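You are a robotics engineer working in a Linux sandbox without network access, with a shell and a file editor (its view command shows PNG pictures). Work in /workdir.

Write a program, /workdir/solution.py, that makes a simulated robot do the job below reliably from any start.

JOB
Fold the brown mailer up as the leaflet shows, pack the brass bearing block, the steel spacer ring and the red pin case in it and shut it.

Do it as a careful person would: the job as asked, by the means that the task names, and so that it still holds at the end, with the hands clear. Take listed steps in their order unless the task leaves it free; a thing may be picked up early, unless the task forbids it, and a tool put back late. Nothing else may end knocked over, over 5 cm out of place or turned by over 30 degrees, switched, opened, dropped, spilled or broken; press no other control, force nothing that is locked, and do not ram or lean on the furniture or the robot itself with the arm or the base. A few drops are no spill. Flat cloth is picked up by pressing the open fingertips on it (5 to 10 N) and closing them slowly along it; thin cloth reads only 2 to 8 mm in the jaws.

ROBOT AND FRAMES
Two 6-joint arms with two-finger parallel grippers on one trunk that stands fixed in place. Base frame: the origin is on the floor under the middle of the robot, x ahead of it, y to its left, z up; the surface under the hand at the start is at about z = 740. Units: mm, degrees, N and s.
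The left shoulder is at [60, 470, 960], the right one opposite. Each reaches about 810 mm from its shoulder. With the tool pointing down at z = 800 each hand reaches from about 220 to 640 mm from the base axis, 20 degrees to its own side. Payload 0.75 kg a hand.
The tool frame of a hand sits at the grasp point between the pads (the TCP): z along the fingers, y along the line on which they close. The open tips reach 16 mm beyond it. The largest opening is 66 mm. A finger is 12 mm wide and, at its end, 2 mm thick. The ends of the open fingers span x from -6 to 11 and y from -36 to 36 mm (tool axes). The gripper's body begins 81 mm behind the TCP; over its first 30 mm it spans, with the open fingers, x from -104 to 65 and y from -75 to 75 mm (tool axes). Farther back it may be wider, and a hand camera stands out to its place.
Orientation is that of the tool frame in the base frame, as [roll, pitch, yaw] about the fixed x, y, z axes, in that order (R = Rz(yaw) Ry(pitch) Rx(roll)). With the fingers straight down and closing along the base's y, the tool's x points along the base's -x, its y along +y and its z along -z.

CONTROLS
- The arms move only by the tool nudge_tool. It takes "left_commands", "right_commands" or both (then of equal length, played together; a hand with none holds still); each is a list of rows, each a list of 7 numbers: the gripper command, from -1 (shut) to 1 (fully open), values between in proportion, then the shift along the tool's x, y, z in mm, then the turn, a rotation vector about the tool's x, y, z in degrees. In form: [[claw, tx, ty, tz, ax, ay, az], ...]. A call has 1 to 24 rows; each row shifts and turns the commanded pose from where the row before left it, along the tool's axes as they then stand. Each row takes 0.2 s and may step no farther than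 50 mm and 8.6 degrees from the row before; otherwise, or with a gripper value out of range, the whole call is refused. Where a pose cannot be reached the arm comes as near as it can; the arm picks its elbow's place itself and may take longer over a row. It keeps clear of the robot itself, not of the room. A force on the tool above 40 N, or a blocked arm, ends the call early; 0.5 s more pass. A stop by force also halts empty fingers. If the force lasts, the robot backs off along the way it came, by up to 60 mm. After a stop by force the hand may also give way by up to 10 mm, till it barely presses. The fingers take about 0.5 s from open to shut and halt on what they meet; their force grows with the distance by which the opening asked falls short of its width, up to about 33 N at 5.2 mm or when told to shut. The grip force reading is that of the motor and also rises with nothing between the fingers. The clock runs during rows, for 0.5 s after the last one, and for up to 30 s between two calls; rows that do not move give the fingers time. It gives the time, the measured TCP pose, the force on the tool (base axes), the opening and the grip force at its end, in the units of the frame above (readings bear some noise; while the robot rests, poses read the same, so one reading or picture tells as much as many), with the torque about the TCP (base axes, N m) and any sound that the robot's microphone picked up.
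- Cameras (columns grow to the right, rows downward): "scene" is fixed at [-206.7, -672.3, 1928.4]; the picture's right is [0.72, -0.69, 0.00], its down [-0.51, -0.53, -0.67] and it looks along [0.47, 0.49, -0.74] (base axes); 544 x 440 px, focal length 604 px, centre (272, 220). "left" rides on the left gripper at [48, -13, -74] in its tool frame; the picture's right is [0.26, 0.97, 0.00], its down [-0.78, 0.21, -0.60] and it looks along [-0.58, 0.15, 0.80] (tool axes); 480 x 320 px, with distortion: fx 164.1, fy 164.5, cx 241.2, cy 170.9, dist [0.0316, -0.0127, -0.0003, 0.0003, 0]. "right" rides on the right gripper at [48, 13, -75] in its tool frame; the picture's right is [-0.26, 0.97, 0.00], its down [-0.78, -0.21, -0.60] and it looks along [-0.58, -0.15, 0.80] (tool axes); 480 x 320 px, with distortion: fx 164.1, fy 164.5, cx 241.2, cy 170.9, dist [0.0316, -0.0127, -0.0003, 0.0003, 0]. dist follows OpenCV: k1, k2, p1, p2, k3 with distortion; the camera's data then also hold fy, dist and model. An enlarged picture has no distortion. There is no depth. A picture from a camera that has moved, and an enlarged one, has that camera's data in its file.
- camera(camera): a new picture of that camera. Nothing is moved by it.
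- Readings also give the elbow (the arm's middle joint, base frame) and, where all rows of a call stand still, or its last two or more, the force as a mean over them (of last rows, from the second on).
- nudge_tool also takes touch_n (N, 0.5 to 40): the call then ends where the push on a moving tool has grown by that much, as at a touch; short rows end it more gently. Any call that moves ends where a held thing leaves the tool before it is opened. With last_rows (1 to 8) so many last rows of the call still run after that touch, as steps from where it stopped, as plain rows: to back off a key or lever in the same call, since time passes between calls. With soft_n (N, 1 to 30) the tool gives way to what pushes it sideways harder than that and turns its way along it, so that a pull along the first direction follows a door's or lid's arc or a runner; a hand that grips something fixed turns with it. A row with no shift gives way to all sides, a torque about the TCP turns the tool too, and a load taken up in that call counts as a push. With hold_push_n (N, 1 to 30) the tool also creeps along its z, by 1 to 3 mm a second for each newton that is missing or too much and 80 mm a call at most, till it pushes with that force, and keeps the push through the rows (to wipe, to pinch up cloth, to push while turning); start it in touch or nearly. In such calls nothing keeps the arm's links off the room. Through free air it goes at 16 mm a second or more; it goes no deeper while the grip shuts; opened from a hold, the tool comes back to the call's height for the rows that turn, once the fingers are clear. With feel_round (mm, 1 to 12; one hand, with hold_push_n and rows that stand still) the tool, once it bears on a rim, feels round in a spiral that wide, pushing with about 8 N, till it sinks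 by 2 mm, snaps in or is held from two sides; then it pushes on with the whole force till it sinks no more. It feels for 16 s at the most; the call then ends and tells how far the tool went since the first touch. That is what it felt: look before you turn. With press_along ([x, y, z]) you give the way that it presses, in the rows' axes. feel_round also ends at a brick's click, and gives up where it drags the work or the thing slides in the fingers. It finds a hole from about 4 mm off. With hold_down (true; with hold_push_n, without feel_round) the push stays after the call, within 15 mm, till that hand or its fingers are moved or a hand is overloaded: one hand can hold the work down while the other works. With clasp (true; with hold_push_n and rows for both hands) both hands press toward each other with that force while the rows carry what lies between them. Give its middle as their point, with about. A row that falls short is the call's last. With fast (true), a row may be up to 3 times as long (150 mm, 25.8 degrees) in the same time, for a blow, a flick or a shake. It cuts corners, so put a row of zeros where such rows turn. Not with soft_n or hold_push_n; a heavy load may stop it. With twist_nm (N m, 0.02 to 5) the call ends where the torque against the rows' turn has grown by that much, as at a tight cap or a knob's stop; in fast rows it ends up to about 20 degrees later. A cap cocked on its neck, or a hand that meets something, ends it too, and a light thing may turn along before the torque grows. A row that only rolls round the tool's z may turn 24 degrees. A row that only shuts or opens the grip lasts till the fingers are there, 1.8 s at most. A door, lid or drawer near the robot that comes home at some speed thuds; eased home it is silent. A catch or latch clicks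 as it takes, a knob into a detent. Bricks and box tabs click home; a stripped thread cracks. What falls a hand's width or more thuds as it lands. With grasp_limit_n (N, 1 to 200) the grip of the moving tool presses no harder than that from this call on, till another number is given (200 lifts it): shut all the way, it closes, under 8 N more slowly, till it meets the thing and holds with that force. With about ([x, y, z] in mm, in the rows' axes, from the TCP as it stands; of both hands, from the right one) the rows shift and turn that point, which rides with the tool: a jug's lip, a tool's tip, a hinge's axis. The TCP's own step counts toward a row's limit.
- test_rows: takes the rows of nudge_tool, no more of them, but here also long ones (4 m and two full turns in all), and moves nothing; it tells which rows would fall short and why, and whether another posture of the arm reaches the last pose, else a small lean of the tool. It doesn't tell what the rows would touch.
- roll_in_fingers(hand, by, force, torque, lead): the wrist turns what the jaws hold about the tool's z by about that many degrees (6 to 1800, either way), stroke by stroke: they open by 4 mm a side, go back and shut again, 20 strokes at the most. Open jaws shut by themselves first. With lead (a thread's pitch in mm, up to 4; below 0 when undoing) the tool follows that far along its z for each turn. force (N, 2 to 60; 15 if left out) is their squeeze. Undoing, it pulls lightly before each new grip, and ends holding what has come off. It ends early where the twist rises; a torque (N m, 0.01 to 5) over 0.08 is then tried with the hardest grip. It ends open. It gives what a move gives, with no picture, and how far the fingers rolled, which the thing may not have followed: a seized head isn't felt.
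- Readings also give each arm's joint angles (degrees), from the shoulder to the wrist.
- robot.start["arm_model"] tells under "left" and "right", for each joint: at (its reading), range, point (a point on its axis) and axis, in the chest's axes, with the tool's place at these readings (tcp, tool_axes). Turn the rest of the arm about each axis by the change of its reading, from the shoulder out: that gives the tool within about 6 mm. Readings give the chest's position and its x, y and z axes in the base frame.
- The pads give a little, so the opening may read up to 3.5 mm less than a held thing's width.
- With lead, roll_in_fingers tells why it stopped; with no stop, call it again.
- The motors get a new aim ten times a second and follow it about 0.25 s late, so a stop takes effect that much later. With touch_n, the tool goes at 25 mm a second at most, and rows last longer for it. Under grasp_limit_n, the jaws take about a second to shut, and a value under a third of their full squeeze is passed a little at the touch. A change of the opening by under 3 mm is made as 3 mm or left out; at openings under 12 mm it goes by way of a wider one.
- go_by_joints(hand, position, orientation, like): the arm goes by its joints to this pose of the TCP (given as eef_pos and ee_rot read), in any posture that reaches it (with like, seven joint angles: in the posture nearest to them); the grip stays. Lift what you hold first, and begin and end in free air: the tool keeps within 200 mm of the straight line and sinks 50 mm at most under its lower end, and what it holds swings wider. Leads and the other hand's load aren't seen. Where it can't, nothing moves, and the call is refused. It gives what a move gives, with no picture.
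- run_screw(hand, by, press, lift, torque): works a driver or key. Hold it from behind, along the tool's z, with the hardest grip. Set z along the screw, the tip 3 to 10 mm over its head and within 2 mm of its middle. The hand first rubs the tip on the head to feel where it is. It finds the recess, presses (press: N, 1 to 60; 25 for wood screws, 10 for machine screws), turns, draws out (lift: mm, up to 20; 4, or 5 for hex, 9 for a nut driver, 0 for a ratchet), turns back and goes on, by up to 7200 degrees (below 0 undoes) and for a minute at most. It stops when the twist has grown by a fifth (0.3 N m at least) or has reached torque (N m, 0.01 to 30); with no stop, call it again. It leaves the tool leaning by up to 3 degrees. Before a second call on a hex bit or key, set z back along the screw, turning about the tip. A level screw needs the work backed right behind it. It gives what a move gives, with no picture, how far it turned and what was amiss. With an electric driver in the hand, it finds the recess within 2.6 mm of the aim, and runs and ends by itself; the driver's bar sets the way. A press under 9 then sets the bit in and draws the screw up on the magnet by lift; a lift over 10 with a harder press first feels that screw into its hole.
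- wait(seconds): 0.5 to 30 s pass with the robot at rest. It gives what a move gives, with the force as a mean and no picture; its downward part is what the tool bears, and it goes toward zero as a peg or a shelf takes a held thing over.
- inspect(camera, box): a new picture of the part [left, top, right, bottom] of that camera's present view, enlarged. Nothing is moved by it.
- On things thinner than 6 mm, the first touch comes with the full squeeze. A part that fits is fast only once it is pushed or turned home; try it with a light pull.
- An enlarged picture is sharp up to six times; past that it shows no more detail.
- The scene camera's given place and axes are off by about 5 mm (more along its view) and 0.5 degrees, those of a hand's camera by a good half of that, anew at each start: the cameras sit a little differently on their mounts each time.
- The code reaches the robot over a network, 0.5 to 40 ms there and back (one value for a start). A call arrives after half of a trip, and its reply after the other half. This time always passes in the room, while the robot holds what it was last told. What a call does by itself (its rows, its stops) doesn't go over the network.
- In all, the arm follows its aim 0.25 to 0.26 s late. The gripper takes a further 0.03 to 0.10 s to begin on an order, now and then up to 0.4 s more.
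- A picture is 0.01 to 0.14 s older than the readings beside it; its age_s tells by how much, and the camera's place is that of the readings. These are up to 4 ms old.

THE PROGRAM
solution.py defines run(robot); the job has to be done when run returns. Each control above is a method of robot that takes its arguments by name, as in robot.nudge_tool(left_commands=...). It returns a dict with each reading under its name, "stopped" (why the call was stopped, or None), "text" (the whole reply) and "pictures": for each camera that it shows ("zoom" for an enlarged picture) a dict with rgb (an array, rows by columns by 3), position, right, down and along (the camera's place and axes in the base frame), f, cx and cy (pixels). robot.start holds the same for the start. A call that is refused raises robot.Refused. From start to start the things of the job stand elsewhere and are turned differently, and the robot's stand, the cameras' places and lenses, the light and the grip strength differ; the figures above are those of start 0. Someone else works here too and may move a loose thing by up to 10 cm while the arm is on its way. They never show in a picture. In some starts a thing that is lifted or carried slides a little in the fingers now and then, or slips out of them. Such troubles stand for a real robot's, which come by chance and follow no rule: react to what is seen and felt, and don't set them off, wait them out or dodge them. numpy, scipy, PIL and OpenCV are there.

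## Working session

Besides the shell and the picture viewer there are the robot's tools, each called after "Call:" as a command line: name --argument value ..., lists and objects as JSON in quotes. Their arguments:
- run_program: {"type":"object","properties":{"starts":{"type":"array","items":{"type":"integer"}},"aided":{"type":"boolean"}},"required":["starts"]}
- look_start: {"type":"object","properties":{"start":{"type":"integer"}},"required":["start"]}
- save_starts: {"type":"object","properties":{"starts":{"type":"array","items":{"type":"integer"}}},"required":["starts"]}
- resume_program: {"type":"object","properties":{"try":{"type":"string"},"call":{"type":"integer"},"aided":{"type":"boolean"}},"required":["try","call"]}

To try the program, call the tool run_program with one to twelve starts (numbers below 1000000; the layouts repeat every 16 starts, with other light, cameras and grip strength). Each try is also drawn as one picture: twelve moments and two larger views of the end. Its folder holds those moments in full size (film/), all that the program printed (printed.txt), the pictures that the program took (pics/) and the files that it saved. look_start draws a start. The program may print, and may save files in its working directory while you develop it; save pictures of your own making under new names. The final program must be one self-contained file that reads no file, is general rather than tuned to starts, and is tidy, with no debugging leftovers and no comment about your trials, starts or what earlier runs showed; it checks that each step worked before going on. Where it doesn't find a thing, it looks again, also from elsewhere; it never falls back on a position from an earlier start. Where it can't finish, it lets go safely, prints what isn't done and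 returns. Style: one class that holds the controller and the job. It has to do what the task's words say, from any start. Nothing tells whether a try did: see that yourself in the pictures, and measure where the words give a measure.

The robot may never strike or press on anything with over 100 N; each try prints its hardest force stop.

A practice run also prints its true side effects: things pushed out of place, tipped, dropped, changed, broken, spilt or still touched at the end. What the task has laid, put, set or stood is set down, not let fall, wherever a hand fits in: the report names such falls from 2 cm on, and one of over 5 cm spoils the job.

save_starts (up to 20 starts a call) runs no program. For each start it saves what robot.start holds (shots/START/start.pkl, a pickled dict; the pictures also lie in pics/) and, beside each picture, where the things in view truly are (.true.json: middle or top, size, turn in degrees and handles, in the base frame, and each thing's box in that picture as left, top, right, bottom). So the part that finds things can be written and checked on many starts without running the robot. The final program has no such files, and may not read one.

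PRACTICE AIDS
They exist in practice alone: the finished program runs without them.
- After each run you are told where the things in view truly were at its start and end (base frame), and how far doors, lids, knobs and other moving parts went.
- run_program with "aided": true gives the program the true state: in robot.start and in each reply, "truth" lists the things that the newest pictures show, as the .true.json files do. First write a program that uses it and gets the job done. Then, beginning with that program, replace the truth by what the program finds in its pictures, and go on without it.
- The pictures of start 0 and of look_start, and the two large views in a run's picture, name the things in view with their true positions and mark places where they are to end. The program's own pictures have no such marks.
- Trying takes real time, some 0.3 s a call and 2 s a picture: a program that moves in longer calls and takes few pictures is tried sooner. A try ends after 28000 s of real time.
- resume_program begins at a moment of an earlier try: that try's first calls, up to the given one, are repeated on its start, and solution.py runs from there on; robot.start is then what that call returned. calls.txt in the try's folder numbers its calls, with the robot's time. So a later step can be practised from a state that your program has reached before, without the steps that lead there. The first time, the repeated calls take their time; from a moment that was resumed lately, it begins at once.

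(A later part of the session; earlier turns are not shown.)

```bash
cd /workdir && cat solution.py | sed -n 1,420p
```

```text
"""Fold a roll-end mailer, pack three parts in it and shut it, with two soft arms."""
import contextlib
import itertools
import re

import cv2
import numpy as np
from scipy.ndimage import map_coordinates
from scipy.optimize import least_squares
from scipy.spatial.transform import Rotation

TABLE = 740.0
CARD = 2.9
HANDS = ("left", "right")
SIDE = {"left": 1, "right": -1}
OTHER = {"left": "right", "right": "left"}
X, Y, Z = np.eye(3)

RING, BLOCK, CASE = "steel spacer ring", "brass bearing block", "red pin case"
ITEMS = {RING: (50, 50, 16), BLOCK: (70, 34, 16), CASE: (92, 18, 18)}
PLACES = {RING: (-22, 7), CASE: (5, 54), BLOCK: (5, -45)}  # on the mailer's floor
LEAN = 16  # of the hand, away from the lid, when it packs an item
STEER = -30  # where, across the lid, a hand steers the tuck
ATTEMPTS = 3  # at each step
LOOSE = 8  # a hinge whose angle is known no better than this is searched for all the way round
HOVER = 55  # height from which a hand looks at an item

# Arm. Poses are those of the middle of the shut fingertips, which lies at TIP in the tool frame.
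TIP = np.array([2.5, 0.0, 16.0])
JOINTS = [0, 1, 3, 4, 5, 6]
STIFFNESS = np.array([60, 200, 220, 30, 50, 10])  # N m per radian
SAG = np.array([0, 0.16, 0.21, 0.58, 0.41, 0.3]) / 100  # degrees per mm of the hand's lever
ELBOW_SAG = 0.19 / 100
FRICTION = np.array([0.29, 0.37, 0.25, 0.25, 0.2, 0.38])  # degrees
LOAD_FRICTION = np.array([0, 0.37, 0.51, 0.17, 0, 0])  # share of the sag
# Outline (x, |y|) of the open fingertips for the finger far from and near to the hand's camera.
FINGER_ENDS = ([(-9.0, 37.7), (-2.7, 33.3), (7.6, 33.3), (5.7, 41.5)],
               [(-9.0, 35.5), (-2.5, 33.2), (7.8, 33.7), (5.0, 41.5)])


def make_panels():
    """The blank in the mailer's frame (x to the lid, y to the left): parent, hinge point, axis, outline."""
    def strip(x0, x1, y0, y1):
        return [(x0, y0), (x1, y0), (x1, y1), (x0, y1)]

    ear = [(69.5, 105), (69.5, 164), (73, 167.3), (122, 167.3), (135, 142), (137, 105)]
    wing = [(142, 97.3), (144, 112), (152, 127), (168, 144), (196, 161), (240, 161), (262, 97.3)]
    tuck = [(268.8, 92.5), (318, 92.5), (331, 87), (336, 74)]
    panels = {"floor": (None, None, None, strip(-66.5, 66.5, -108.3, 108.3)),
              "front": ("floor", -66.5 * X, Y, strip(-139.8, -66.5, -105.5, 105.5)),
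              "back": ("floor", 66.5 * X, -Y, strip(66.5, 139.8, -105.5, 105.5)),
              "lid": ("back", 139.8 * X, -Y, strip(139.8, 268.8, -97.5, 97.5)),
              "tuck": ("lid", 268.8 * X, -Y, tuck + [(x, -y) for x, y in tuck[::-1]])}
    for hand, s in SIDE.items():
        for name, parent, hinge, outline in (
                ("front ear", "front", 104.8, [(-x, y) for x, y in ear]),
                ("back ear", "back", 104.8, ear),
                ("wing", "lid", 97.3, wing),
                ("outer", "floor", 108.3, strip(-68, 68, 108.3, 181.3)),
                ("top", hand + " outer", 181.3, strip(-64, 64, 181.3, 188.1)),
                ("inner", hand + " top", 188.1, [(-64, 188.1), (64, 188.1), (61, 260), (-61, 260)])):
            panels[f"{hand} {name}"] = (parent, s * hinge * Y, s * X, [(x, s * y) for x, y in outline])
    return panels


PANELS = make_panels()
HINGES = list(PANELS)[1:]
PLACE = ("x", "y", "yaw")


def sin(degrees):
    return np.sin(np.radians(degrees))


def cos(degrees):
    return np.cos(np.radians(degrees))


def unit(v):
    return np.asarray(v, float) / np.linalg.norm(v, axis=-1, keepdims=True)


def way(azimuth, elevation, side=1):
    """A direction, with the azimuth counted from x toward one side."""
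    return np.array([cos(elevation) * cos(azimuth), side * cos(elevation) * sin(azimuth), sin(elevation)])


def frame(rotation=np.eye(3), origin=(0, 0, 0)):
    pose = np.eye(4)
    pose[:3, :3], pose[:3, 3] = rotation, origin
    return pose


def rotation(vector):
    """Matrix of a rotation vector in degrees."""
    return cv2.Rodrigues(np.radians(np.asarray(vector, float)))[0]


def rotation_vector(matrix):
    return Rotation.from_matrix(matrix[:3, :3]).as_rotvec(degrees=True)


def turn(axis, degrees, point=np.zeros(3)):
    """The motion that turns about an axis through a point."""
    matrix = rotation(np.multiply(axis, degrees))
    return frame(matrix, point - matrix @ point)


def nudge(six):
    return frame(rotation(six[3:]), six[:3])


def carry(pose, points):
    return np.asarray(points, float) @ pose[:3, :3].T + pose[:3, 3]


def blend(a, b, share):
    return frame(a[:3, :3] @ rotation(share * rotation_vector(a[:3, :3].T @ b[:3, :3])),
                 a[:3, 3] + share * (b[:3, 3] - a[:3, 3]))


def folded(panel, *angles):
    """The motion that a panel of the flat blank undergoes when the hinges up to it are bent by these angles."""
    if not angles:
        return np.eye(4)
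    parent, point, axis, _ = PANELS[panel]
    return folded(parent, *angles[:-1]) @ turn(axis, angles[-1], point + CARD / 2 * Z)


def along_outline(corners, spacing, closed=True):
    """Points spread along a polygon in the plane z = 0, and its direction at each."""
    corners = np.c_[np.array(corners, float), np.zeros(len(corners))]
    points, ways = [], []
    for a, b in list(zip(corners, np.roll(corners, -1, 0)))[:None if closed else -1]:
        count = max(1, round(np.linalg.norm(b - a) / spacing))
        points += [a + (b - a) * k / count for k in range(count)]
        ways += [unit(b - a)] * count
    return np.array(points), np.array(ways)


class Trouble(Exception):
    """A step did not work."""


class Packer:
    def __init__(self, robot):
        self.robot = robot
        self.now = robot.start
        chest = frame(np.array(self.now["chest axes"]).T, self.now["chest position"])
        self.arm = {}
        for hand in HANDS:
            model = self.now["arm_model"][hand]
            tool = frame(Rotation.from_matrix(np.array(model["tool_axes"]).T).as_matrix(), model["tcp"])
            self.arm[hand] = {"zero": np.array(model["at"])[JOINTS], "range": np.array(model["range"])[JOINTS],
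                              "points": carry(chest, np.array(model["point"])[JOINTS]), "tool": chest @ tool,
                              "axes": unit(np.array(model["axis"])[JOINTS]) @ chest[:3, :3].T}
        self.offset = {hand: np.zeros(6) for hand in HANDS}  # true less read joint angles
        self.tip = {hand: TIP.copy() for hand in HANDS}
        self.mount = {camera: np.zeros(6) for camera in HANDS + ("scene",)}  # errors of the cameras' places
        self.overview = robot.start["pictures"]["scene"]
        self.clicks = 0
        self.adrift = set()  # hands whose commanded pose is in doubt after a stop
        self.load = None  # the item being carried
        self.items = {}  # x, y and yaw of each whose place is known
        self.cast = dict.fromkeys(self.mount, np.array([4.3, 4.45, 4.6]))  # the table's log colour in each camera
        self.grip = {hand: self.now[hand + "_grip_width"] for hand in HANDS}
        self.aim, self.goal, self.sent = {}, {}, {}  # the pose wanted, its joint angles, the pose commanded for it
        self.push, self.strain = {}, {}  # the force wanted, and how far the joints give under it
        self.play, self.trim = {}, {}  # the way in which each joint's friction acts, and the lag measured beyond that
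        for hand in HANDS:
            self.accept(hand)
        self.shape = dict.fromkeys([*PLACE, *HINGES], 0.0)  # the mailer's place and the angles of its hinges
        rims = [along_outline(panel[3], 6) for panel in PANELS.values()]
        self.rim = np.vstack([points for points, _ in rims])
        self.rim_way = np.vstack([ways for _, ways in rims])
        self.rim_panel = np.concatenate([np.full(len(points), k) for k, (points, _) in enumerate(rims)])

    # ------------------------------------------------------------------ arms

    def chain(self, hand, angles):
        """The tool's frame and the joints' axes and points at these joint angles."""
        arm, pose, axes, points = self.arm[hand], np.eye(4), [], []
        for axis, point, angle in zip(arm["axes"], arm["points"], angles - arm["zero"]):
            axes.append(pose[:3, :3] @ axis)
            points.append(carry(pose, point))
            pose = pose @ turn(axis, angle, point)
        return pose @ arm["tool"], np.array(axes), np.array(points)

    def solve(self, hand, pose, angles):
        """True joint angles near the given ones that put the fingertips at a pose, and the miss in mm."""
        for _ in range(40):
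            tool, axes, points = self.chain(hand, angles)
            tip = carry(tool, self.tip[hand])
            miss = np.r_[pose[:3, 3] - tip, 3 * rotation_vector(pose[:3, :3] @ tool[:3, :3].T)]
            if np.linalg.norm(miss) < 0.05:
                break
            slopes = np.r_[np.radians(np.cross(axes, tip - points)).T, 3 * axes.T]
            damping = 0.01 + 0.1 * min(30, np.linalg.norm(miss))
            step = np.linalg.solve(slopes.T @ slopes + damping * np.eye(6), slopes.T @ miss)
            angles = np.clip(angles + step * min(1, 15 / np.abs(step).max()), *self.arm[hand]["range"].T)
        return angles, np.linalg.norm(miss)

    def read_angles(self, hand):
        return np.array(self.now[hand + "_joint angles"])[JOINTS]

    def where(self, hand):
        """The fingertips' measured pose."""
        return self.chain(hand, self.read_angles(hand) + self.offset[hand])[0] @ frame(origin=self.tip[hand])

    def too_high(self, hand):
        """How far the fingertips are above their aim."""
        return (self.where(hand) - self.aim[hand])[2, 3]

    def accept(self, hand):
        """Take the pose where the hand has come to rest as its command."""
        self.goal[hand] = self.read_angles(hand) + self.offset[hand]
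        self.aim[hand] = self.where(hand)
        self.sent[hand] = self.chain(hand, self.read_angles(hand))[0]
        self.play[hand], self.trim[hand], self.strain[hand] = np.zeros((3, 6))
        self.push[hand] = np.zeros(3)

    def sag(self, hand, angles):
        """How far the joints give under the arm's own weight."""
        tool, axes, points = self.chain(hand, angles)
        sag = SAG * (axes * np.cross(Z, carry(tool, -110 * Z) - points)).sum(1)
        sag[1] += ELBOW_SAG * axes[1] @ np.cross(Z, points[2] - points[1])
        return sag

    def command(self, hand, angles, push=np.zeros(3)):
        """Joint angles to ask for, so that the soft arm reaches these and exerts a force there."""
        tool, axes, points = self.chain(hand, angles)
        strain = np.degrees(np.cross(axes, carry(tool, self.tip[hand]) - points) @ push / 1000 / STIFFNESS)
        step = angles + strain - self.goal[hand] - self.strain[hand]
        self.goal[hand], self.strain[hand], self.push[hand] = angles, strain, push
        self.play[hand] = np.clip(self.play[hand] + step / 0.25, -1, 1)
        self.trim[hand] *= np.exp(-np.abs(step) / 12)
        sag = self.sag(hand, angles)
        drag = (FRICTION + LOAD_FRICTION * np.abs(sag)) * self.play[hand]
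        return angles + strain - self.offset[hand] - sag + drag + self.trim[hand]

    def call(self, control, **arguments):
        """Use a control, keeping its readings and counting the clicks heard."""
        reply = getattr(self.robot, control)(**arguments)
        if "left_eef_pos" in reply:
            self.now = reply
        self.clicks += str(reply.get("heard")).count("click")
        return reply

    def posture(self, hand, pose):
        """The joint angles with the least twisted wrist that give a pose."""
        heading = np.degrees(np.arctan2(abs(pose[1, 3] - self.arm[hand]["points"][0, 1]), pose[0, 3]))
        found = [self.solve(hand, pose, np.array([heading, 20, 100, twist, 55, roll]))
                 for twist in (0, 70) for roll in (-110, 0, 110)]
        found = [angles for angles, miss in found if miss < 1]
        if not found:
            raise Trouble(f"the {hand} arm does not reach {pose[:3, 3].round()}")
        return min(found, key=lambda q: abs(q[3]) + 0.3 * abs(q[5]) + 500 * (q[4] < 0))

    def travel(self, poses, grips=None, **options):
        """Go straight through free air, turning the hands the way round that their joints allow."""
        paths = {}
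        for hand, pose in poses.items():
            start, end = self.goal[hand], self.posture(hand, pose)
            paths[hand] = [frame(self.chain(hand, start + share * (end - start))[0][:3, :3],
                                 blend(self.aim[hand], pose, share)[:3, 3]) for share in (1 / 3, 2 / 3)] + [pose]
        self.move(paths, grips, mm=42, degrees=7.8, **options)

    def swing(self, hand, pose):
        """Go through free air by the joints."""
        angles = self.posture(hand, pose)
        asked = self.command(hand, angles)
        self.aim[hand], self.sent[hand] = pose, self.chain(hand, asked)[0]
        self.adrift.discard(hand)
        reply = self.call("go_by_joints", hand=hand, position=self.sent[hand][:3, 3].tolist(),
                          orientation=Rotation.from_matrix(self.sent[hand][:3, :3]).as_euler("xyz", True).tolist(),
                          like=np.insert(asked, 2, 0).tolist())
        if reply["stopped"]:
            self.halted(*HANDS)
            raise Trouble(f"the {hand} arm was stopped: {reply['stopped']}")

    def move(self, paths, grips=None, pushes=None, mm=32, degrees=6.5, rest=0, **options):
        """Lead the fingertips straight through poses, given by hand, at so many mm and degrees a row.

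        grips gives the opening in mm (one, or one for each pose), pushes the force at each pose
        (mailer's axes, else none), and rest a number of still rows at the end.
        """
        grips = grips or {}
        self.grip.update({hand: grip for hand, grip in grips.items() if np.isscalar(grip)})
        paths = {hand: self.aim[hand] for hand in grips} | paths
        paths = {hand: np.reshape(path, (-1, 4, 4)) for hand, path in paths.items()}
        legs = max(map(len, paths.values()))
        loads = {hand: np.c_[np.broadcast_to((pushes or {}).get(hand, 0), (legs, 3)) @ self.box[:3, :3].T,
                             np.broadcast_to(grips.get(hand, self.grip[hand]), legs)] for hand in paths}
        steps = [{hand: (self.aim[hand], np.r_[self.push[hand], self.grip[hand]]) for hand in paths}]
        for leg in range(legs):
            ends = {hand: (*steps[-1][hand], path[min(leg, len(path) - 1)], loads[hand][leg])
                    for hand, path in paths.items()}
            count = 1 + int(max(max(np.linalg.norm((b - a)[:3, 3]) / mm, np.linalg.norm((g - f)[:3]) / 4,
                                    np.linalg.norm(rotation_vector(a[:3, :3].T @ b[:3, :3])) / degrees)
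                                for a, f, b, g in ends.values()) - 1e-6)
            steps += [{hand: (blend(a, b, share), f + share * (g - f)) for hand, (a, f, b, g) in ends.items()}
                      for share in np.linspace(0, 1, count + 1)[1:]]
        self.perform(steps[1:] + steps[-1:] * rest, options)

    def perform(self, steps, options):
        """Send steps to the robot. Go on after a row that fell a little short, or where card gave way in the jaws."""
        stumbles = 0
        while steps:
            rows, owners = {hand: [] for hand in steps[0]}, []
            for k, step in enumerate(steps):
                if len(owners) > 21:
                    break
                for hand, part in self.rows_for(step).items():
                    rows[hand] += part
                owners += [k] * len(part)
            for first in range(0, len(owners), 24):
                reply = self.call("nudge_tool", **{h + "_commands": rows[h][first:first + 24] for h in rows}, **options)
                stop = reply["stopped"] or " ".join(str(reply[key]) for key in reply if "out of reach" in key)
                if stop:
                    break
            if not stop:
                steps = steps[owners[-1] + 1:]
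                continue
            idle = {hand: (self.aim[hand], np.r_[self.push[hand], self.grip[hand]])
                    for hand in HANDS if reply["stopped"]}
            self.halted(*(idle or rows))
            row, stumbles = re.search(r"row (\d+)", stop), stumbles + 1
            if reply["stopped"]:
                harmless = "held thing" in stop and not self.load
            else:
                harmless = all(float(mm) < 15 for mm in re.findall(r"short by ([\d.]+) mm", stop))
            if stumbles > 3 or not row or not harmless:
                raise Trouble(f"a move was stopped: {stop}")
            steps = [idle | step for step in steps[owners[first + int(row[1]) - 1] + (not idle):]]

    def halted(self, *hands):
        """Take up the measured poses of hands that have been stopped on their way."""
        for hand in hands:
            self.accept(hand)
            angles, unsupported = self.read_angles(hand), np.clip(1 - self.now[hand + "_contact_force"][2] / 12, 0, 1)
            self.sent[hand] = self.chain(hand, angles - unsupported * self.sag(hand, angles))[0]
        self.adrift.update(hands)

    def rows_for(self, step):
        """The rows that bring each hand to a pose, with a force and an opening."""
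        targets, rows = {}, {hand: [] for hand in step}
        for hand, (self.aim[hand], (*push, self.grip[hand])) in step.items():
            angles = self.solve(hand, self.aim[hand], self.goal[hand])[0]
            targets[hand] = self.chain(hand, self.command(hand, angles, np.array(push)))[0]
        shifts = [np.linalg.inv(self.sent[hand]) @ targets[hand] for hand in step]
        parts = 1 + int(max(max(np.linalg.norm(s[:3, 3]) / 49, np.linalg.norm(rotation_vector(s)) / 8.5)
                            for s in shifts))
        for hand, target in targets.items():
            for part in range(parts, 0, -1):
                pose = blend(self.sent[hand], target, 1 / part)
                shift = np.linalg.inv(self.sent[hand]) @ pose
                self.sent[hand] = pose
                claw = float(np.clip(self.grip[hand] / 33 - 1, -1, 1))
                rows[hand].append([claw, *shift[:3, 3].tolist(), *rotation_vector(shift).tolist()])
        return rows

    def settle(self, *hands, within=1.0):
        """In free air, work off what the hands still lag behind their aims."""
        for _ in range(3):
            late = [h for h in hands if np.linalg.norm((self.where(h) - self.aim[h])[:3, 3]) > within]
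            if not late:
                return
            for hand in late:
                lag = self.goal[hand] - self.offset[hand] - self.read_angles(hand)
                lag[np.abs(lag) < 0.07] = 0
                self.trim[hand] += np.where(lag * self.play[hand] > 0, np.clip(lag, -1.5, 1.5), 0.4 * lag)
                self.play[hand] = np.where(lag != 0, np.sign(lag), self.play[hand])
            self.move({hand: self.aim[hand] for hand in late})

    def shifted(self, hand, way):
        """The hand's aim, shifted along the mailer's axes."""
        return frame(origin=self.box[:3, :3] @ np.asarray(way, float)) @ self.aim[hand]

    def pose(self, hand, point, azimuth, elevation, roll, within=None):
        """A fingertip pose in the mailer's frame (or within another), with y counted toward the hand's own side.

        Azimuth and elevation point from the fingertips to the wrist. At roll 0 the hand's camera is
        underneath, at 90 it is on the side toward which the azimuth grows.
        """
        s = SIDE[hand]
        z = -way(azimuth, elevation, s)
        x = cos(roll) * way(azimuth, elevation - 90, s) + sin(roll) * way(azimuth + 90, 0, s)
        local = frame(np.c_[x, np.cross(z, x), z], np.multiply(point, (1, s, 1)))
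        return (self.box if within is None else within) @ local

    @property
    def box(self):
        """The mailer's frame: on the table under the middle of its floor, x to the lid, y to the left."""
        return self.base_of(self.shape)

    @staticmethod
    def base_of(shape):
        return frame(rotation(shape["yaw"] * Z), (shape["x"], shape["y"], TABLE))

    # ---------------------------------------------------------------- vision

    def view(self, camera, zoom_on=None, half=300):
        """Take a picture, free of distortion; of the scene, enlarged round a point if one is given."""
        if zoom_on is None:
            shot = self.call("camera", camera=camera)["pictures"][camera]
        else:
            whole = self.overview
            ray = np.asarray(zoom_on) - whole["position"]
            scale = whole["f"] / (ray @ whole["along"])
            middle = np.array([whole["cx"] + scale * ray @ whole["right"], whole["cy"] + scale * ray @ whole["down"]])
            size = np.array(whole["rgb"].shape[1::-1], float)
            span = size / 2 * min(1, 2 * half * scale / size[1])
            middle = np.clip(middle, span, size - span)
            shot = self.call("inspect", camera=camera, box=[*(middle - span), *(middle + span)])["pictures"]["zoom"]
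        return self.develop(camera, shot)

    def develop(self, camera, shot):
        """Work out a picture's colours against the table's: its warmth is 0 on the table and 1 on the card."""
        lens = np.array([[shot["f"], 0, shot["cx"] - 0.5],
                         [0, shot.get("fy") or shot["f"], shot["cy"] - 0.5], [0, 0, 1]])
```

Call:
run_program --starts '[236,237,238,239,240,241,242,243,244,245,246,247]' --aided false

```text
start 236: the program ran to its end; ended at 958 s after 595 calls; force stops 0; side effects: none; picture: runs/078_start236/film.png
truly, at the start (base frame, mm): brown mailer middle [288.0, 14.0, 741.0], turned -64.0 degrees; brass bearing block middle [637.0, -364.0, 748.0], turned 38.0 degrees; brown mailer inside top [292.0, 16.0, 743.0], turned -64.0 degrees; steel spacer ring middle [700.0, 220.0, 748.0], turned 75.0 degrees; red pin case middle [548.0, 296.0, 749.0], turned 180.0 degrees; brown mailer right outer wall middle [351.0, -116.0, 741.0], turned to -0.0 degrees (shut 90.0, open 0.0); brown mailer right wall top middle [368.0, -152.0, 741.0], turned to 0.0 degrees (shut 90.0, open 0.0); brown mailer right front ear middle [255.0, -151.0, 741.0], turned to -0.0 degrees (shut 90.0, open 0.0); brown mailer right inner wall middle [385.0, -188.0, 741.0], turned to 0.0 degrees (shut 90.0, open 0.0); brown mailer right back ear middle [439.0, -63.0, 741.0], turned to 0.0 degrees (shut 90.0, open 0.0); brown mailer front wall middle [196.0, -30.0, 741.0], turned to 0.0 degrees (shut 90.0, open 0.0); brown mailer back wall middle [381.0, 59.0, 741.0], turned to -0.0 degrees (shut 90.0, open 0.0); brown mailer right lid wing middle [527.0, -9.0, 741.0], turned to 0.0 degrees (shut 90.0, open 0.0); brown mailer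 lid middle [473.0, 103.0, 741.0], turned to -0.0 degrees (shut 90.0, open 0.0); brown mailer left outer wall middle [225.0, 145.0, 741.0], turned to 0.0 degrees (shut 90.0, open 0.0); brown mailer left back ear middle [321.0, 180.0, 741.0], turned to 0.0 degrees (shut 90.0, open 0.0)
truly, at the end (base frame, mm): brown mailer left wall top middle [448.0, 110.0, 815.0], turned to 83.0 degrees (shut 90.0, open 0.0); brown mailer right wall top middle [450.0, -100.0, 815.0], turned to 86.6 degrees (shut 90.0, open 0.0); brown mailer left outer wall middle [448.0, 113.0, 778.0], turned to 89.7 degrees (shut 90.0, open 0.0); brown mailer left lid wing middle [449.0, 102.0, 785.0], turned to 89.2 degrees (shut 90.0, open 0.0); brown mailer left inner wall middle [448.0, 106.0, 779.0], turned to 96.4 degrees (shut 90.0, open 0.0); brown mailer right outer wall middle [450.0, -104.0, 778.0], turned to 89.6 degrees (shut 90.0, open 0.0); brown mailer right lid wing middle [450.0, -93.0, 785.0], turned to 89.2 degrees (shut 90.0, open 0.0); brown mailer right inner wall middle [450.0, -97.0, 779.0], turned to 92.9 degrees (shut 90.0, open 0.0); brown mailer lid middle [449.0, 5.0, 812.0], turned to 91.0 degrees (shut 90.0, open 0.0); brown mailer back wall middle [515.0, 5.0, 778.0], turned to 91.0 degrees (shut 90.0, open 0.0); brown mailer tuck flap middle [385.0, 4.0, 777.0], turned to 88.7 degrees (shut 90.0, open 0.0); brown mailer front wall middle [382.0, 4.0, 778.0], turned to 89.2 degrees (shut 90.0, open 0.0); leaflet middle [800.0, -67.0, 873.0], turned -91.0 degrees
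truly, parts that move: brown mailer right outer wall turns from 90 (shut) to 0 (open) degrees: -0 at the start, -0 to 90.3 on the way, 89.6 at the end; brown mailer right wall top turns from 90 (shut) to 0 (open) degrees: 0 at the start, 0 to 98.3 on the way, 86.6 at the end; brown mailer right front ear turns from 90 (shut) to 0 (open) degrees: -0 at the start, -13.8 to 133.3 on the way, 89.6 at the end; brown mailer right inner wall turns from 90 (shut) to 0 (open) degrees: 0 at the start, 0 to 118.4 on the way, 92.9 at the end; brown mailer right back ear turns from 90 (shut) to 0 (open) degrees: 0 at the start, -1.1 to 130.9 on the way, 89.6 at the end; brown mailer front wall turns from 90 (shut) to 0 (open) degrees: 0 at the start, 0 to 141.7 on the way, 89.2 at the end; brown mailer back wall turns from 90 (shut) to 0 (open) degrees: -0 at the start, -0 to 140.7 on the way, 91 at the end; brown mailer right lid wing turns from 90 (shut) to 0 (open) degrees: 0 at the start, -0.3 to 111.6 on the way, 89.2 at the end
The mailer is folded, packed and shut.

start 237: the program ran to its end; ended at 927 s after 579 calls; force stops 0; side effects: none; picture: runs/078_start237/film.png
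truly, at the start (base frame, mm): brown mailer middle [296.0, 87.0, 741.0], turned -106.0 degrees; brass bearing block middle [647.0, -284.0, 748.0], turned 22.0 degrees; brown mailer inside top [300.0, 86.0, 743.0], turned -106.0 degrees; steel spacer ring middle [267.0, 323.0, 748.0], turned -50.0 degrees; red pin case middle [517.0, 284.0, 749.0], turned 82.0 degrees; brown mailer right back ear middle [358.0, -70.0, 741.0], turned to 0.0 degrees (shut 90.0, open 0.0); brown mailer back wall middle [396.0, 60.0, 741.0], turned to -0.0 degrees (shut 90.0, open 0.0); brown mailer left inner wall middle [357.0, 303.0, 741.0], turned to 0.0 degrees (shut 90.0, open 0.0); brown mailer right outer wall middle [257.0, -52.0, 741.0], turned to -0.0 degrees (shut 90.0, open 0.0); brown mailer left wall top middle [346.0, 266.0, 741.0], turned to 0.0 degrees (shut 90.0, open 0.0); brown mailer left outer wall middle [335.0, 227.0, 741.0], turned to 0.0 degrees (shut 90.0, open 0.0); brown mailer right wall top middle [247.0, -91.0, 741.0], turned to 0.0 degrees (shut 90.0, open 0.0); brown mailer right lid wing middle [461.0, -88.0, 741.0], turned to 0.0 degrees (shut 90.0, open 0.0); brown mailer left back ear middle [431.0, 190.0, 741.0], turned to 0.0 degrees (shut 90.0, open 0.0); brown mailer lid middle [493.0, 32.0, 741.0], turned to -0.0 degrees (shut 90.0, open 0.0); brown mailer right inner wall middle [236.0, -128.0, 741.0], turned to 0.0 degrees (shut 90.0, open 0.0)
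truly, at the end (base frame, mm): brown mailer left wall top middle [453.0, 105.0, 814.0], turned to 91.7 degrees (shut 90.0, open 0.0); brown mailer right wall top middle [449.0, -105.0, 815.0], turned to 84.6 degrees (shut 90.0, open 0.0); brown mailer left outer wall middle [453.0, 108.0, 778.0], turned to 89.6 degrees (shut 90.0, open 0.0); brown mailer right outer wall middle [449.0, -109.0, 778.0], turned to 89.7 degrees (shut 90.0, open 0.0); brown mailer left lid wing middle [453.0, 97.0, 785.0], turned to 89.2 degrees (shut 90.0, open 0.0); brown mailer right lid wing middle [450.0, -98.0, 785.0], turned to 89.2 degrees (shut 90.0, open 0.0); brown mailer left inner wall middle [452.0, 101.0, 778.0], turned to 87.7 degrees (shut 90.0, open 0.0); brown mailer right inner wall middle [449.0, -102.0, 779.0], turned to 94.8 degrees (shut 90.0, open 0.0); brown mailer lid middle [451.0, 0.0, 812.0], turned to 91.0 degrees (shut 90.0, open 0.0); brown mailer front wall middle [384.0, 1.0, 778.0], turned to 89.3 degrees (shut 90.0, open 0.0); brown mailer tuck flap middle [387.0, 1.0, 777.0], turned to 88.7 degrees (shut 90.0, open 0.0); brown mailer back wall middle [517.0, -1.0, 778.0], turned to 91.0 degrees (shut 90.0, open 0.0); leaflet middle [751.0, 43.0, 873.0], turned -91.0 degrees
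truly, parts that move: brown mailer right back ear turns from 90 (shut) to 0 (open) degrees: 0 at the start, -1.1 to 135 on the way, 89.6 at the end; brown mailer back wall turns from 90 (shut) to 0 (open) degrees: -0 at the start, -0 to 139.8 on the way, 91 at the end; brown mailer left inner wall turns from 90 (shut) to 0 (open) degrees: 0 at the start, -0.1 to 111.8 on the way, 87.7 at the end; brown mailer right outer wall turns from 90 (shut) to 0 (open) degrees: -0 at the start, -0 to 90.4 on the way, 89.7 at the end; brown mailer left wall top turns from 90 (shut) to 0 (open) degrees: 0 at the start, 0 to 94.9 on the way, 91.7 at the end; brown mailer left outer wall turns from 90 (shut) to 0 (open) degrees: 0 at the start, 0 to 90.5 on the way, 89.6 at the end; brown mailer right wall top turns from 90 (shut) to 0 (open) degrees: 0 at the start, 0 to 96.2 on the way, 84.6 at the end; brown mailer right lid wing turns from 90 (shut) to 0 (open) degrees: 0 at the start, -0.6 to 114.3 on the way, 89.2 at the end
The mailer is folded, packed and shut.

start 238: the program ran to its end; ended at 923 s after 574 calls; force stops 0; side effects: none; picture: runs/078_start238/film.png
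truly, at the start (base frame, mm): brown mailer middle [320.0, -9.0, 741.0], turned -92.0 degrees; brass bearing block middle [547.0, -320.0, 748.0], turned 101.0 degrees; brown mailer inside top [324.0, -9.0, 743.0], turned -92.0 degrees; steel spacer ring middle [512.0, 187.0, 748.0], turned -93.0 degrees; red pin case middle [531.0, 311.0, 749.0], turned 82.0 degrees; brown mailer right outer wall middle [316.0, -154.0, 741.0], turned to -0.0 degrees (shut 90.0, open 0.0); brown mailer right wall top middle [315.0, -194.0, 741.0], turned to 0.0 degrees (shut 90.0, open 0.0); brown mailer right back ear middle [418.0, -147.0, 741.0], turned to 0.0 degrees (shut 90.0, open 0.0); brown mailer right inner wall middle [314.0, -233.0, 741.0], turned to 0.0 degrees (shut 90.0, open 0.0); brown mailer right front ear middle [215.0, -141.0, 741.0], turned to -0.0 degrees (shut 90.0, open 0.0); brown mailer back wall middle [423.0, -12.0, 741.0], turned to -0.0 degrees (shut 90.0, open 0.0); brown mailer left outer wall middle [325.0, 136.0, 741.0], turned to 0.0 degrees (shut 90.0, open 0.0); brown mailer left wall top middle [326.0, 176.0, 741.0], turned to 0.0 degrees (shut 90.0, open 0.0); brown mailer left inner wall middle [327.0, 215.0, 741.0], turned to 0.0 degrees (shut 90.0, open 0.0); brown mailer front wall middle [218.0, -6.0, 741.0], turned to 0.0 degrees (shut 90.0, open 0.0); brown mailer left front ear middle [223.0, 129.0, 741.0], turned to -0.0 degrees (shut 90.0, open 0.0)
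truly, at the end (base frame, mm): brown mailer left wall top middle [441.0, 112.0, 815.0], turned to 88.7 degrees (shut 90.0, open 0.0); brown mailer right wall top middle [441.0, -98.0, 815.0], turned to 88.2 degrees (shut 90.0, open 0.0); brown mailer left outer wall middle [441.0, 115.0, 778.0], turned to 89.6 degrees (shut 90.0, open 0.0); brown mailer right outer wall middle [441.0, -102.0, 778.0], turned to 89.6 degrees (shut 90.0, open 0.0); brown mailer left lid wing middle [441.0, 104.0, 785.0], turned to 89.2 degrees (shut 90.0, open 0.0); brown mailer left inner wall middle [441.0, 108.0, 779.0], turned to 90.7 degrees (shut 90.0, open 0.0); brown mailer right lid wing middle [442.0, -90.0, 785.0], turned to 89.2 degrees (shut 90.0, open 0.0); brown mailer right inner wall middle [441.0, -94.0, 779.0], turned to 91.3 degrees (shut 90.0, open 0.0); brown mailer lid middle [441.0, 7.0, 812.0], turned to 91.0 degrees (shut 90.0, open 0.0); brown mailer back wall middle [507.0, 7.0, 778.0], turned to 91.0 degrees (shut 90.0, open 0.0); brown mailer tuck flap middle [377.0, 7.0, 777.0], turned to 88.7 degrees (shut 90.0, open 0.0); brown mailer front wall middle [374.0, 7.0, 778.0], turned to 89.3 degrees (shut 90.0, open 0.0); leaflet middle [794.0, -58.0, 873.0], turned -89.0 degrees
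truly, parts that move: brown mailer right outer wall turns from 90 (shut) to 0 (open) degrees: -0 at the start, -0 to 90.4 on the way, 89.6 at the end; brown mailer right wall top turns from 90 (shut) to 0 (open) degrees: 0 at the start, 0 to 98.3 on the way, 88.2 at the end; brown mailer right back ear turns from 90 (shut) to 0 (open) degrees: 0 at the start, -1.1 to 136.2 on the way, 89.6 at the end; brown mailer right inner wall turns from 90 (shut) to 0 (open) degrees: 0 at the start, 0 to 109.1 on the way, 91.3 at the end; brown mailer right front ear turns from 90 (shut) to 0 (open) degrees: -0 at the start, -8.6 to 139 on the way, 89.6 at the end; brown mailer back wall turns from 90 (shut) to 0 (open) degrees: -0 at the start, -0 to 139.4 on the way, 91 at the end; brown mailer left outer wall turns from 90 (shut) to 0 (open) degrees: 0 at the start, 0 to 90.4 on the way, 89.6 at the end; brown mailer left wall top turns from 90 (shut) to 0 (open) degrees: 0 at the start, 0 to 95.2 on the way, 88.7 at the end
The mailer is folded, packed and shut.

start 239: the program ran to its end; ended at 913 s after 573 calls; force stops 0; side effects: none; picture: runs/078_start239/film.png
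truly, at the start (base frame, mm): brown mailer middle [274.0, 1.0, 741.0], turned -114.0 degrees; brass bearing block middle [569.0, -214.0, 748.0], turned -145.0 degrees; brown mailer inside top [278.0, -1.0, 743.0], turned -114.0 degrees; steel spacer ring middle [520.0, 371.0, 748.0], turned -120.0 degrees; red pin case middle [541.0, 213.0, 749.0], turned -148.0 degrees; brown mailer left inner wall middle [366.0, 205.0, 741.0], turned to 0.0 degrees (shut 90.0, open 0.0); brown mailer left wall top middle [350.0, 170.0, 741.0], turned to 0.0 degrees (shut 90.0, open 0.0); brown mailer left outer wall middle [334.0, 133.0, 741.0], turned to 0.0 degrees (shut 90.0, open 0.0); brown mailer left back ear middle [423.0, 82.0, 741.0], turned to 0.0 degrees (shut 90.0, open 0.0); brown mailer back wall middle [369.0, -41.0, 741.0], turned to -0.0 degrees (shut 90.0, open 0.0); brown mailer right back ear middle [312.0, -164.0, 741.0], turned to 0.0 degrees (shut 90.0, open 0.0); brown mailer left front ear middle [237.0, 166.0, 741.0], turned to -0.0 degrees (shut 90.0, open 0.0); brown mailer lid middle [461.0, -83.0, 741.0], turned to -0.0 degrees (shut 90.0, open 0.0); brown mailer right lid wing middle [411.0, -197.0, 741.0], turned to 0.0 degrees (shut 90.0, open 0.0); brown mailer right outer wall middle [215.0, -131.0, 741.0], turned to -0.0 degrees (shut 90.0, open 0.0); brown mailer right wall top middle [199.0, -168.0, 741.0], turned to 0.0 degrees (shut 90.0, open 0.0)
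truly, at the end (base frame, mm): brown mailer left wall top middle [452.0, 104.0, 814.0], turned to 90.8 degrees (shut 90.0, open 0.0); brown mailer right wall top middle [451.0, -107.0, 815.0], turned to 85.5 degrees (shut 90.0, open 0.0); brown mailer left outer wall middle [452.0, 107.0, 778.0], turned to 89.6 degrees (shut 90.0, open 0.0); brown mailer right outer wall middle [451.0, -110.0, 778.0], turned to 89.6 degrees (shut 90.0, open 0.0); brown mailer left lid wing middle [453.0, 96.0, 785.0], turned to 89.2 degrees (shut 90.0, open 0.0); brown mailer left inner wall middle [452.0, 100.0, 778.0], turned to 88.6 degrees (shut 90.0, open 0.0); brown mailer right inner wall middle [451.0, -103.0, 779.0], turned to 93.9 degrees (shut 90.0, open 0.0); brown mailer lid middle [452.0, -1.0, 812.0], turned to 91.0 degrees (shut 90.0, open 0.0); brown mailer back wall middle [518.0, -2.0, 778.0], turned to 91.0 degrees (shut 90.0, open 0.0); brown mailer tuck flap middle [388.0, -1.0, 777.0], turned to 88.7 degrees (shut 90.0, open 0.0); brown mailer front wall middle [385.0, -1.0, 778.0], turned to 89.3 degrees (shut 90.0, open 0.0); leaflet middle [749.0, 61.0, 873.0], turned -91.0 degrees
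truly, parts that move: brown mailer left inner wall turns from 90 (shut) to 0 (open) degrees: 0 at the start, -0.1 to 110.9 on the way, 88.6 at the end; brown mailer left wall top turns from 90 (shut) to 0 (open) degrees: 0 at the start, -0.1 to 98.2 on the way, 90.8 at the end; brown mailer left outer wall turns from 90 (shut) to 0 (open) degrees: 0 at the start, 0 to 90.4 on the way, 89.6 at the end; brown mailer left back ear turns from 90 (shut) to 0 (open) degrees: 0 at the start, -8.5 to 134.3 on the way, 89.6 at the end; brown mailer back wall turns from 90 (shut) to 0 (open) degrees: -0 at the start, -0 to 140.1 on the way, 91 at the end; brown mailer right back ear turns from 90 (shut) to 0 (open) degrees: 0 at the start, -1.1 to 136.3 on the way, 89.6 at the end; brown mailer left front ear turns from 90 (shut) to 0 (open) degrees: -0 at the start, -21.8 to 138.4 on the way, 89.6 at the end; brown mailer lid turns from 90 (shut) to 0 (open) degrees: -0 at the start, -1.2 to 91 on the way, 91 at the end
The mailer is folded, packed and shut.

start 240: the program ran to its end; ended at 919 s after 558 calls; force stops 0; side effects: none; picture: runs/078_start240/film.png
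truly, at the start (base frame, mm): brown mailer middle [324.0, 143.0, 741.0], turned -124.0 degrees; brass bearing block middle [541.0, -389.0, 748.0], turned 105.0 degrees; brown mailer inside top [327.0, 141.0, 743.0], turned -124.0 degrees; steel spacer ring middle [658.0, 450.0, 748.0], turned 159.0 degrees; red pin case middle [645.0, 238.0, 749.0], turned -63.0 degrees; brown mailer right back ear middle [331.0, -26.0, 741.0], turned to 0.0 degrees (shut 90.0, open 0.0); brown mailer right lid wing middle [423.0, -76.0, 741.0], turned to 0.0 degrees (shut 90.0, open 0.0); brown mailer right outer wall middle [242.0, 23.0, 741.0], turned to -0.0 degrees (shut 90.0, open 0.0); brown mailer right wall top middle [219.0, -9.0, 741.0], turned to 0.0 degrees (shut 90.0, open 0.0); brown mailer back wall middle [409.0, 85.0, 741.0], turned to -0.0 degrees (shut 90.0, open 0.0); brown mailer right inner wall middle [197.0, -42.0, 741.0], turned to 0.0 degrees (shut 90.0, open 0.0); brown mailer left wall top middle [428.0, 296.0, 741.0], turned to 0.0 degrees (shut 90.0, open 0.0); brown mailer left outer wall middle [406.0, 263.0, 741.0], turned to 0.0 degrees (shut 90.0, open 0.0); brown mailer lid middle [492.0, 28.0, 741.0], turned to -0.0 degrees (shut 90.0, open 0.0); brown mailer left inner wall middle [450.0, 328.0, 741.0], turned to 0.0 degrees (shut 90.0, open 0.0); brown mailer left front ear middle [316.0, 312.0, 741.0], turned to -0.0 degrees (shut 90.0, open 0.0)
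truly, at the end (base frame, mm): brown mailer left wall top middle [442.0, 108.0, 815.0], turned to 87.4 degrees (shut 90.0, open 0.0); brown mailer right wall top middle [442.0, -102.0, 815.0], turned to 86.0 degrees (shut 90.0, open 0.0); brown mailer left outer wall middle [442.0, 111.0, 778.0], turned to 89.6 degrees (shut 90.0, open 0.0); brown mailer left lid wing middle [443.0, 100.0, 785.0], turned to 89.2 degrees (shut 90.0, open 0.0); brown mailer right outer wall middle [442.0, -106.0, 778.0], turned to 89.6 degrees (shut 90.0, open 0.0); brown mailer left inner wall middle [442.0, 104.0, 779.0], turned to 92.0 degrees (shut 90.0, open 0.0); brown mailer right lid wing middle [442.0, -95.0, 785.0], turned to 89.2 degrees (shut 90.0, open 0.0); brown mailer right inner wall middle [442.0, -99.0, 779.0], turned to 93.4 degrees (shut 90.0, open 0.0); brown mailer lid middle [442.0, 3.0, 812.0], turned to 91.0 degrees (shut 90.0, open 0.0); brown mailer back wall middle [508.0, 3.0, 778.0], turned to 91.0 degrees (shut 90.0, open 0.0); brown mailer tuck flap middle [378.0, 3.0, 777.0], turned to 88.7 degrees (shut 90.0, open 0.0); brown mailer front wall middle [375.0, 3.0, 778.0], turned to 89.3 degrees (shut 90.0, open 0.0); leaflet middle [804.0, 73.0, 873.0], turned -90.0 degrees
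truly, parts that move: brown mailer right back ear turns from 90 (shut) to 0 (open) degrees: 0 at the start, -1 to 128.9 on the way, 89.6 at the end; brown mailer right lid wing turns from 90 (shut) to 0 (open) degrees: 0 at the start, -0.7 to 112.9 on the way, 89.2 at the end; brown mailer right outer wall turns from 90 (shut) to 0 (open) degrees: -0 at the start, -0 to 90.4 on the way, 89.6 at the end; brown mailer right wall top turns from 90 (shut) to 0 (open) degrees: 0 at the start, 0 to 98.3 on the way, 86 at the end; brown mailer back wall turns from 90 (shut) to 0 (open) degrees: -0 at the start, -0 to 140.2 on the way, 91 at the end; brown mailer right inner wall turns from 90 (shut) to 0 (open) degrees: 0 at the start, -0.1 to 109.9 on the way, 93.4 at the end; brown mailer left wall top turns from 90 (shut) to 0 (open) degrees: 0 at the start, 0 to 97.9 on the way, 87.4 at the end; brown mailer left outer wall turns from 90 (shut) to 0 (open) degrees: 0 at the start, 0 to 90.4 on the way, 89.6 at the end
The mailer is folded, packed and shut.

start 241: the program ran to its end; ended at 930 s after 583 calls; force stops 0; side effects: none; picture: runs/078_start241/film.png
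truly, at the start (base frame, mm): brown mailer middle [312.0, -20.0, 741.0], turned -117.0 degrees; brass bearing block middle [464.0, -342.0, 748.0], turned 156.0 degrees; brown mailer inside top [316.0, -22.0, 743.0], turned -117.0 degrees; steel spacer ring middle [529.0, 169.0, 748.0], turned 120.0 degrees; red pin case middle [362.0, 301.0, 749.0], turned -96.0 degrees; brown mailer back wall middle [404.0, -68.0, 741.0], turned to -0.0 degrees (shut 90.0, open 0.0); brown mailer right back ear middle [341.0, -187.0, 741.0], turned to 0.0 degrees (shut 90.0, open 0.0); brown mailer right outer wall middle [246.0, -149.0, 741.0], turned to -0.0 degrees (shut 90.0, open 0.0); brown mailer left outer wall middle [379.0, 108.0, 741.0], turned to 0.0 degrees (shut 90.0, open 0.0); brown mailer left front ear middle [284.0, 146.0, 741.0], turned to -0.0 degrees (shut 90.0, open 0.0); brown mailer left wall top middle [397.0, 144.0, 741.0], turned to 0.0 degrees (shut 90.0, open 0.0); brown mailer right wall top middle [228.0, -185.0, 741.0], turned to 0.0 degrees (shut 90.0, open 0.0); brown mailer left inner wall middle [415.0, 179.0, 741.0], turned to 0.0 degrees (shut 90.0, open 0.0); brown mailer lid middle [494.0, -114.0, 741.0], turned to -0.0 degrees (shut 90.0, open 0.0); brown mailer right lid wing middle [438.0, -225.0, 741.0], turned to 0.0 degrees (shut 90.0, open 0.0); brown mailer front wall middle [221.0, 27.0, 741.0], turned to 0.0 degrees (shut 90.0, open 0.0)
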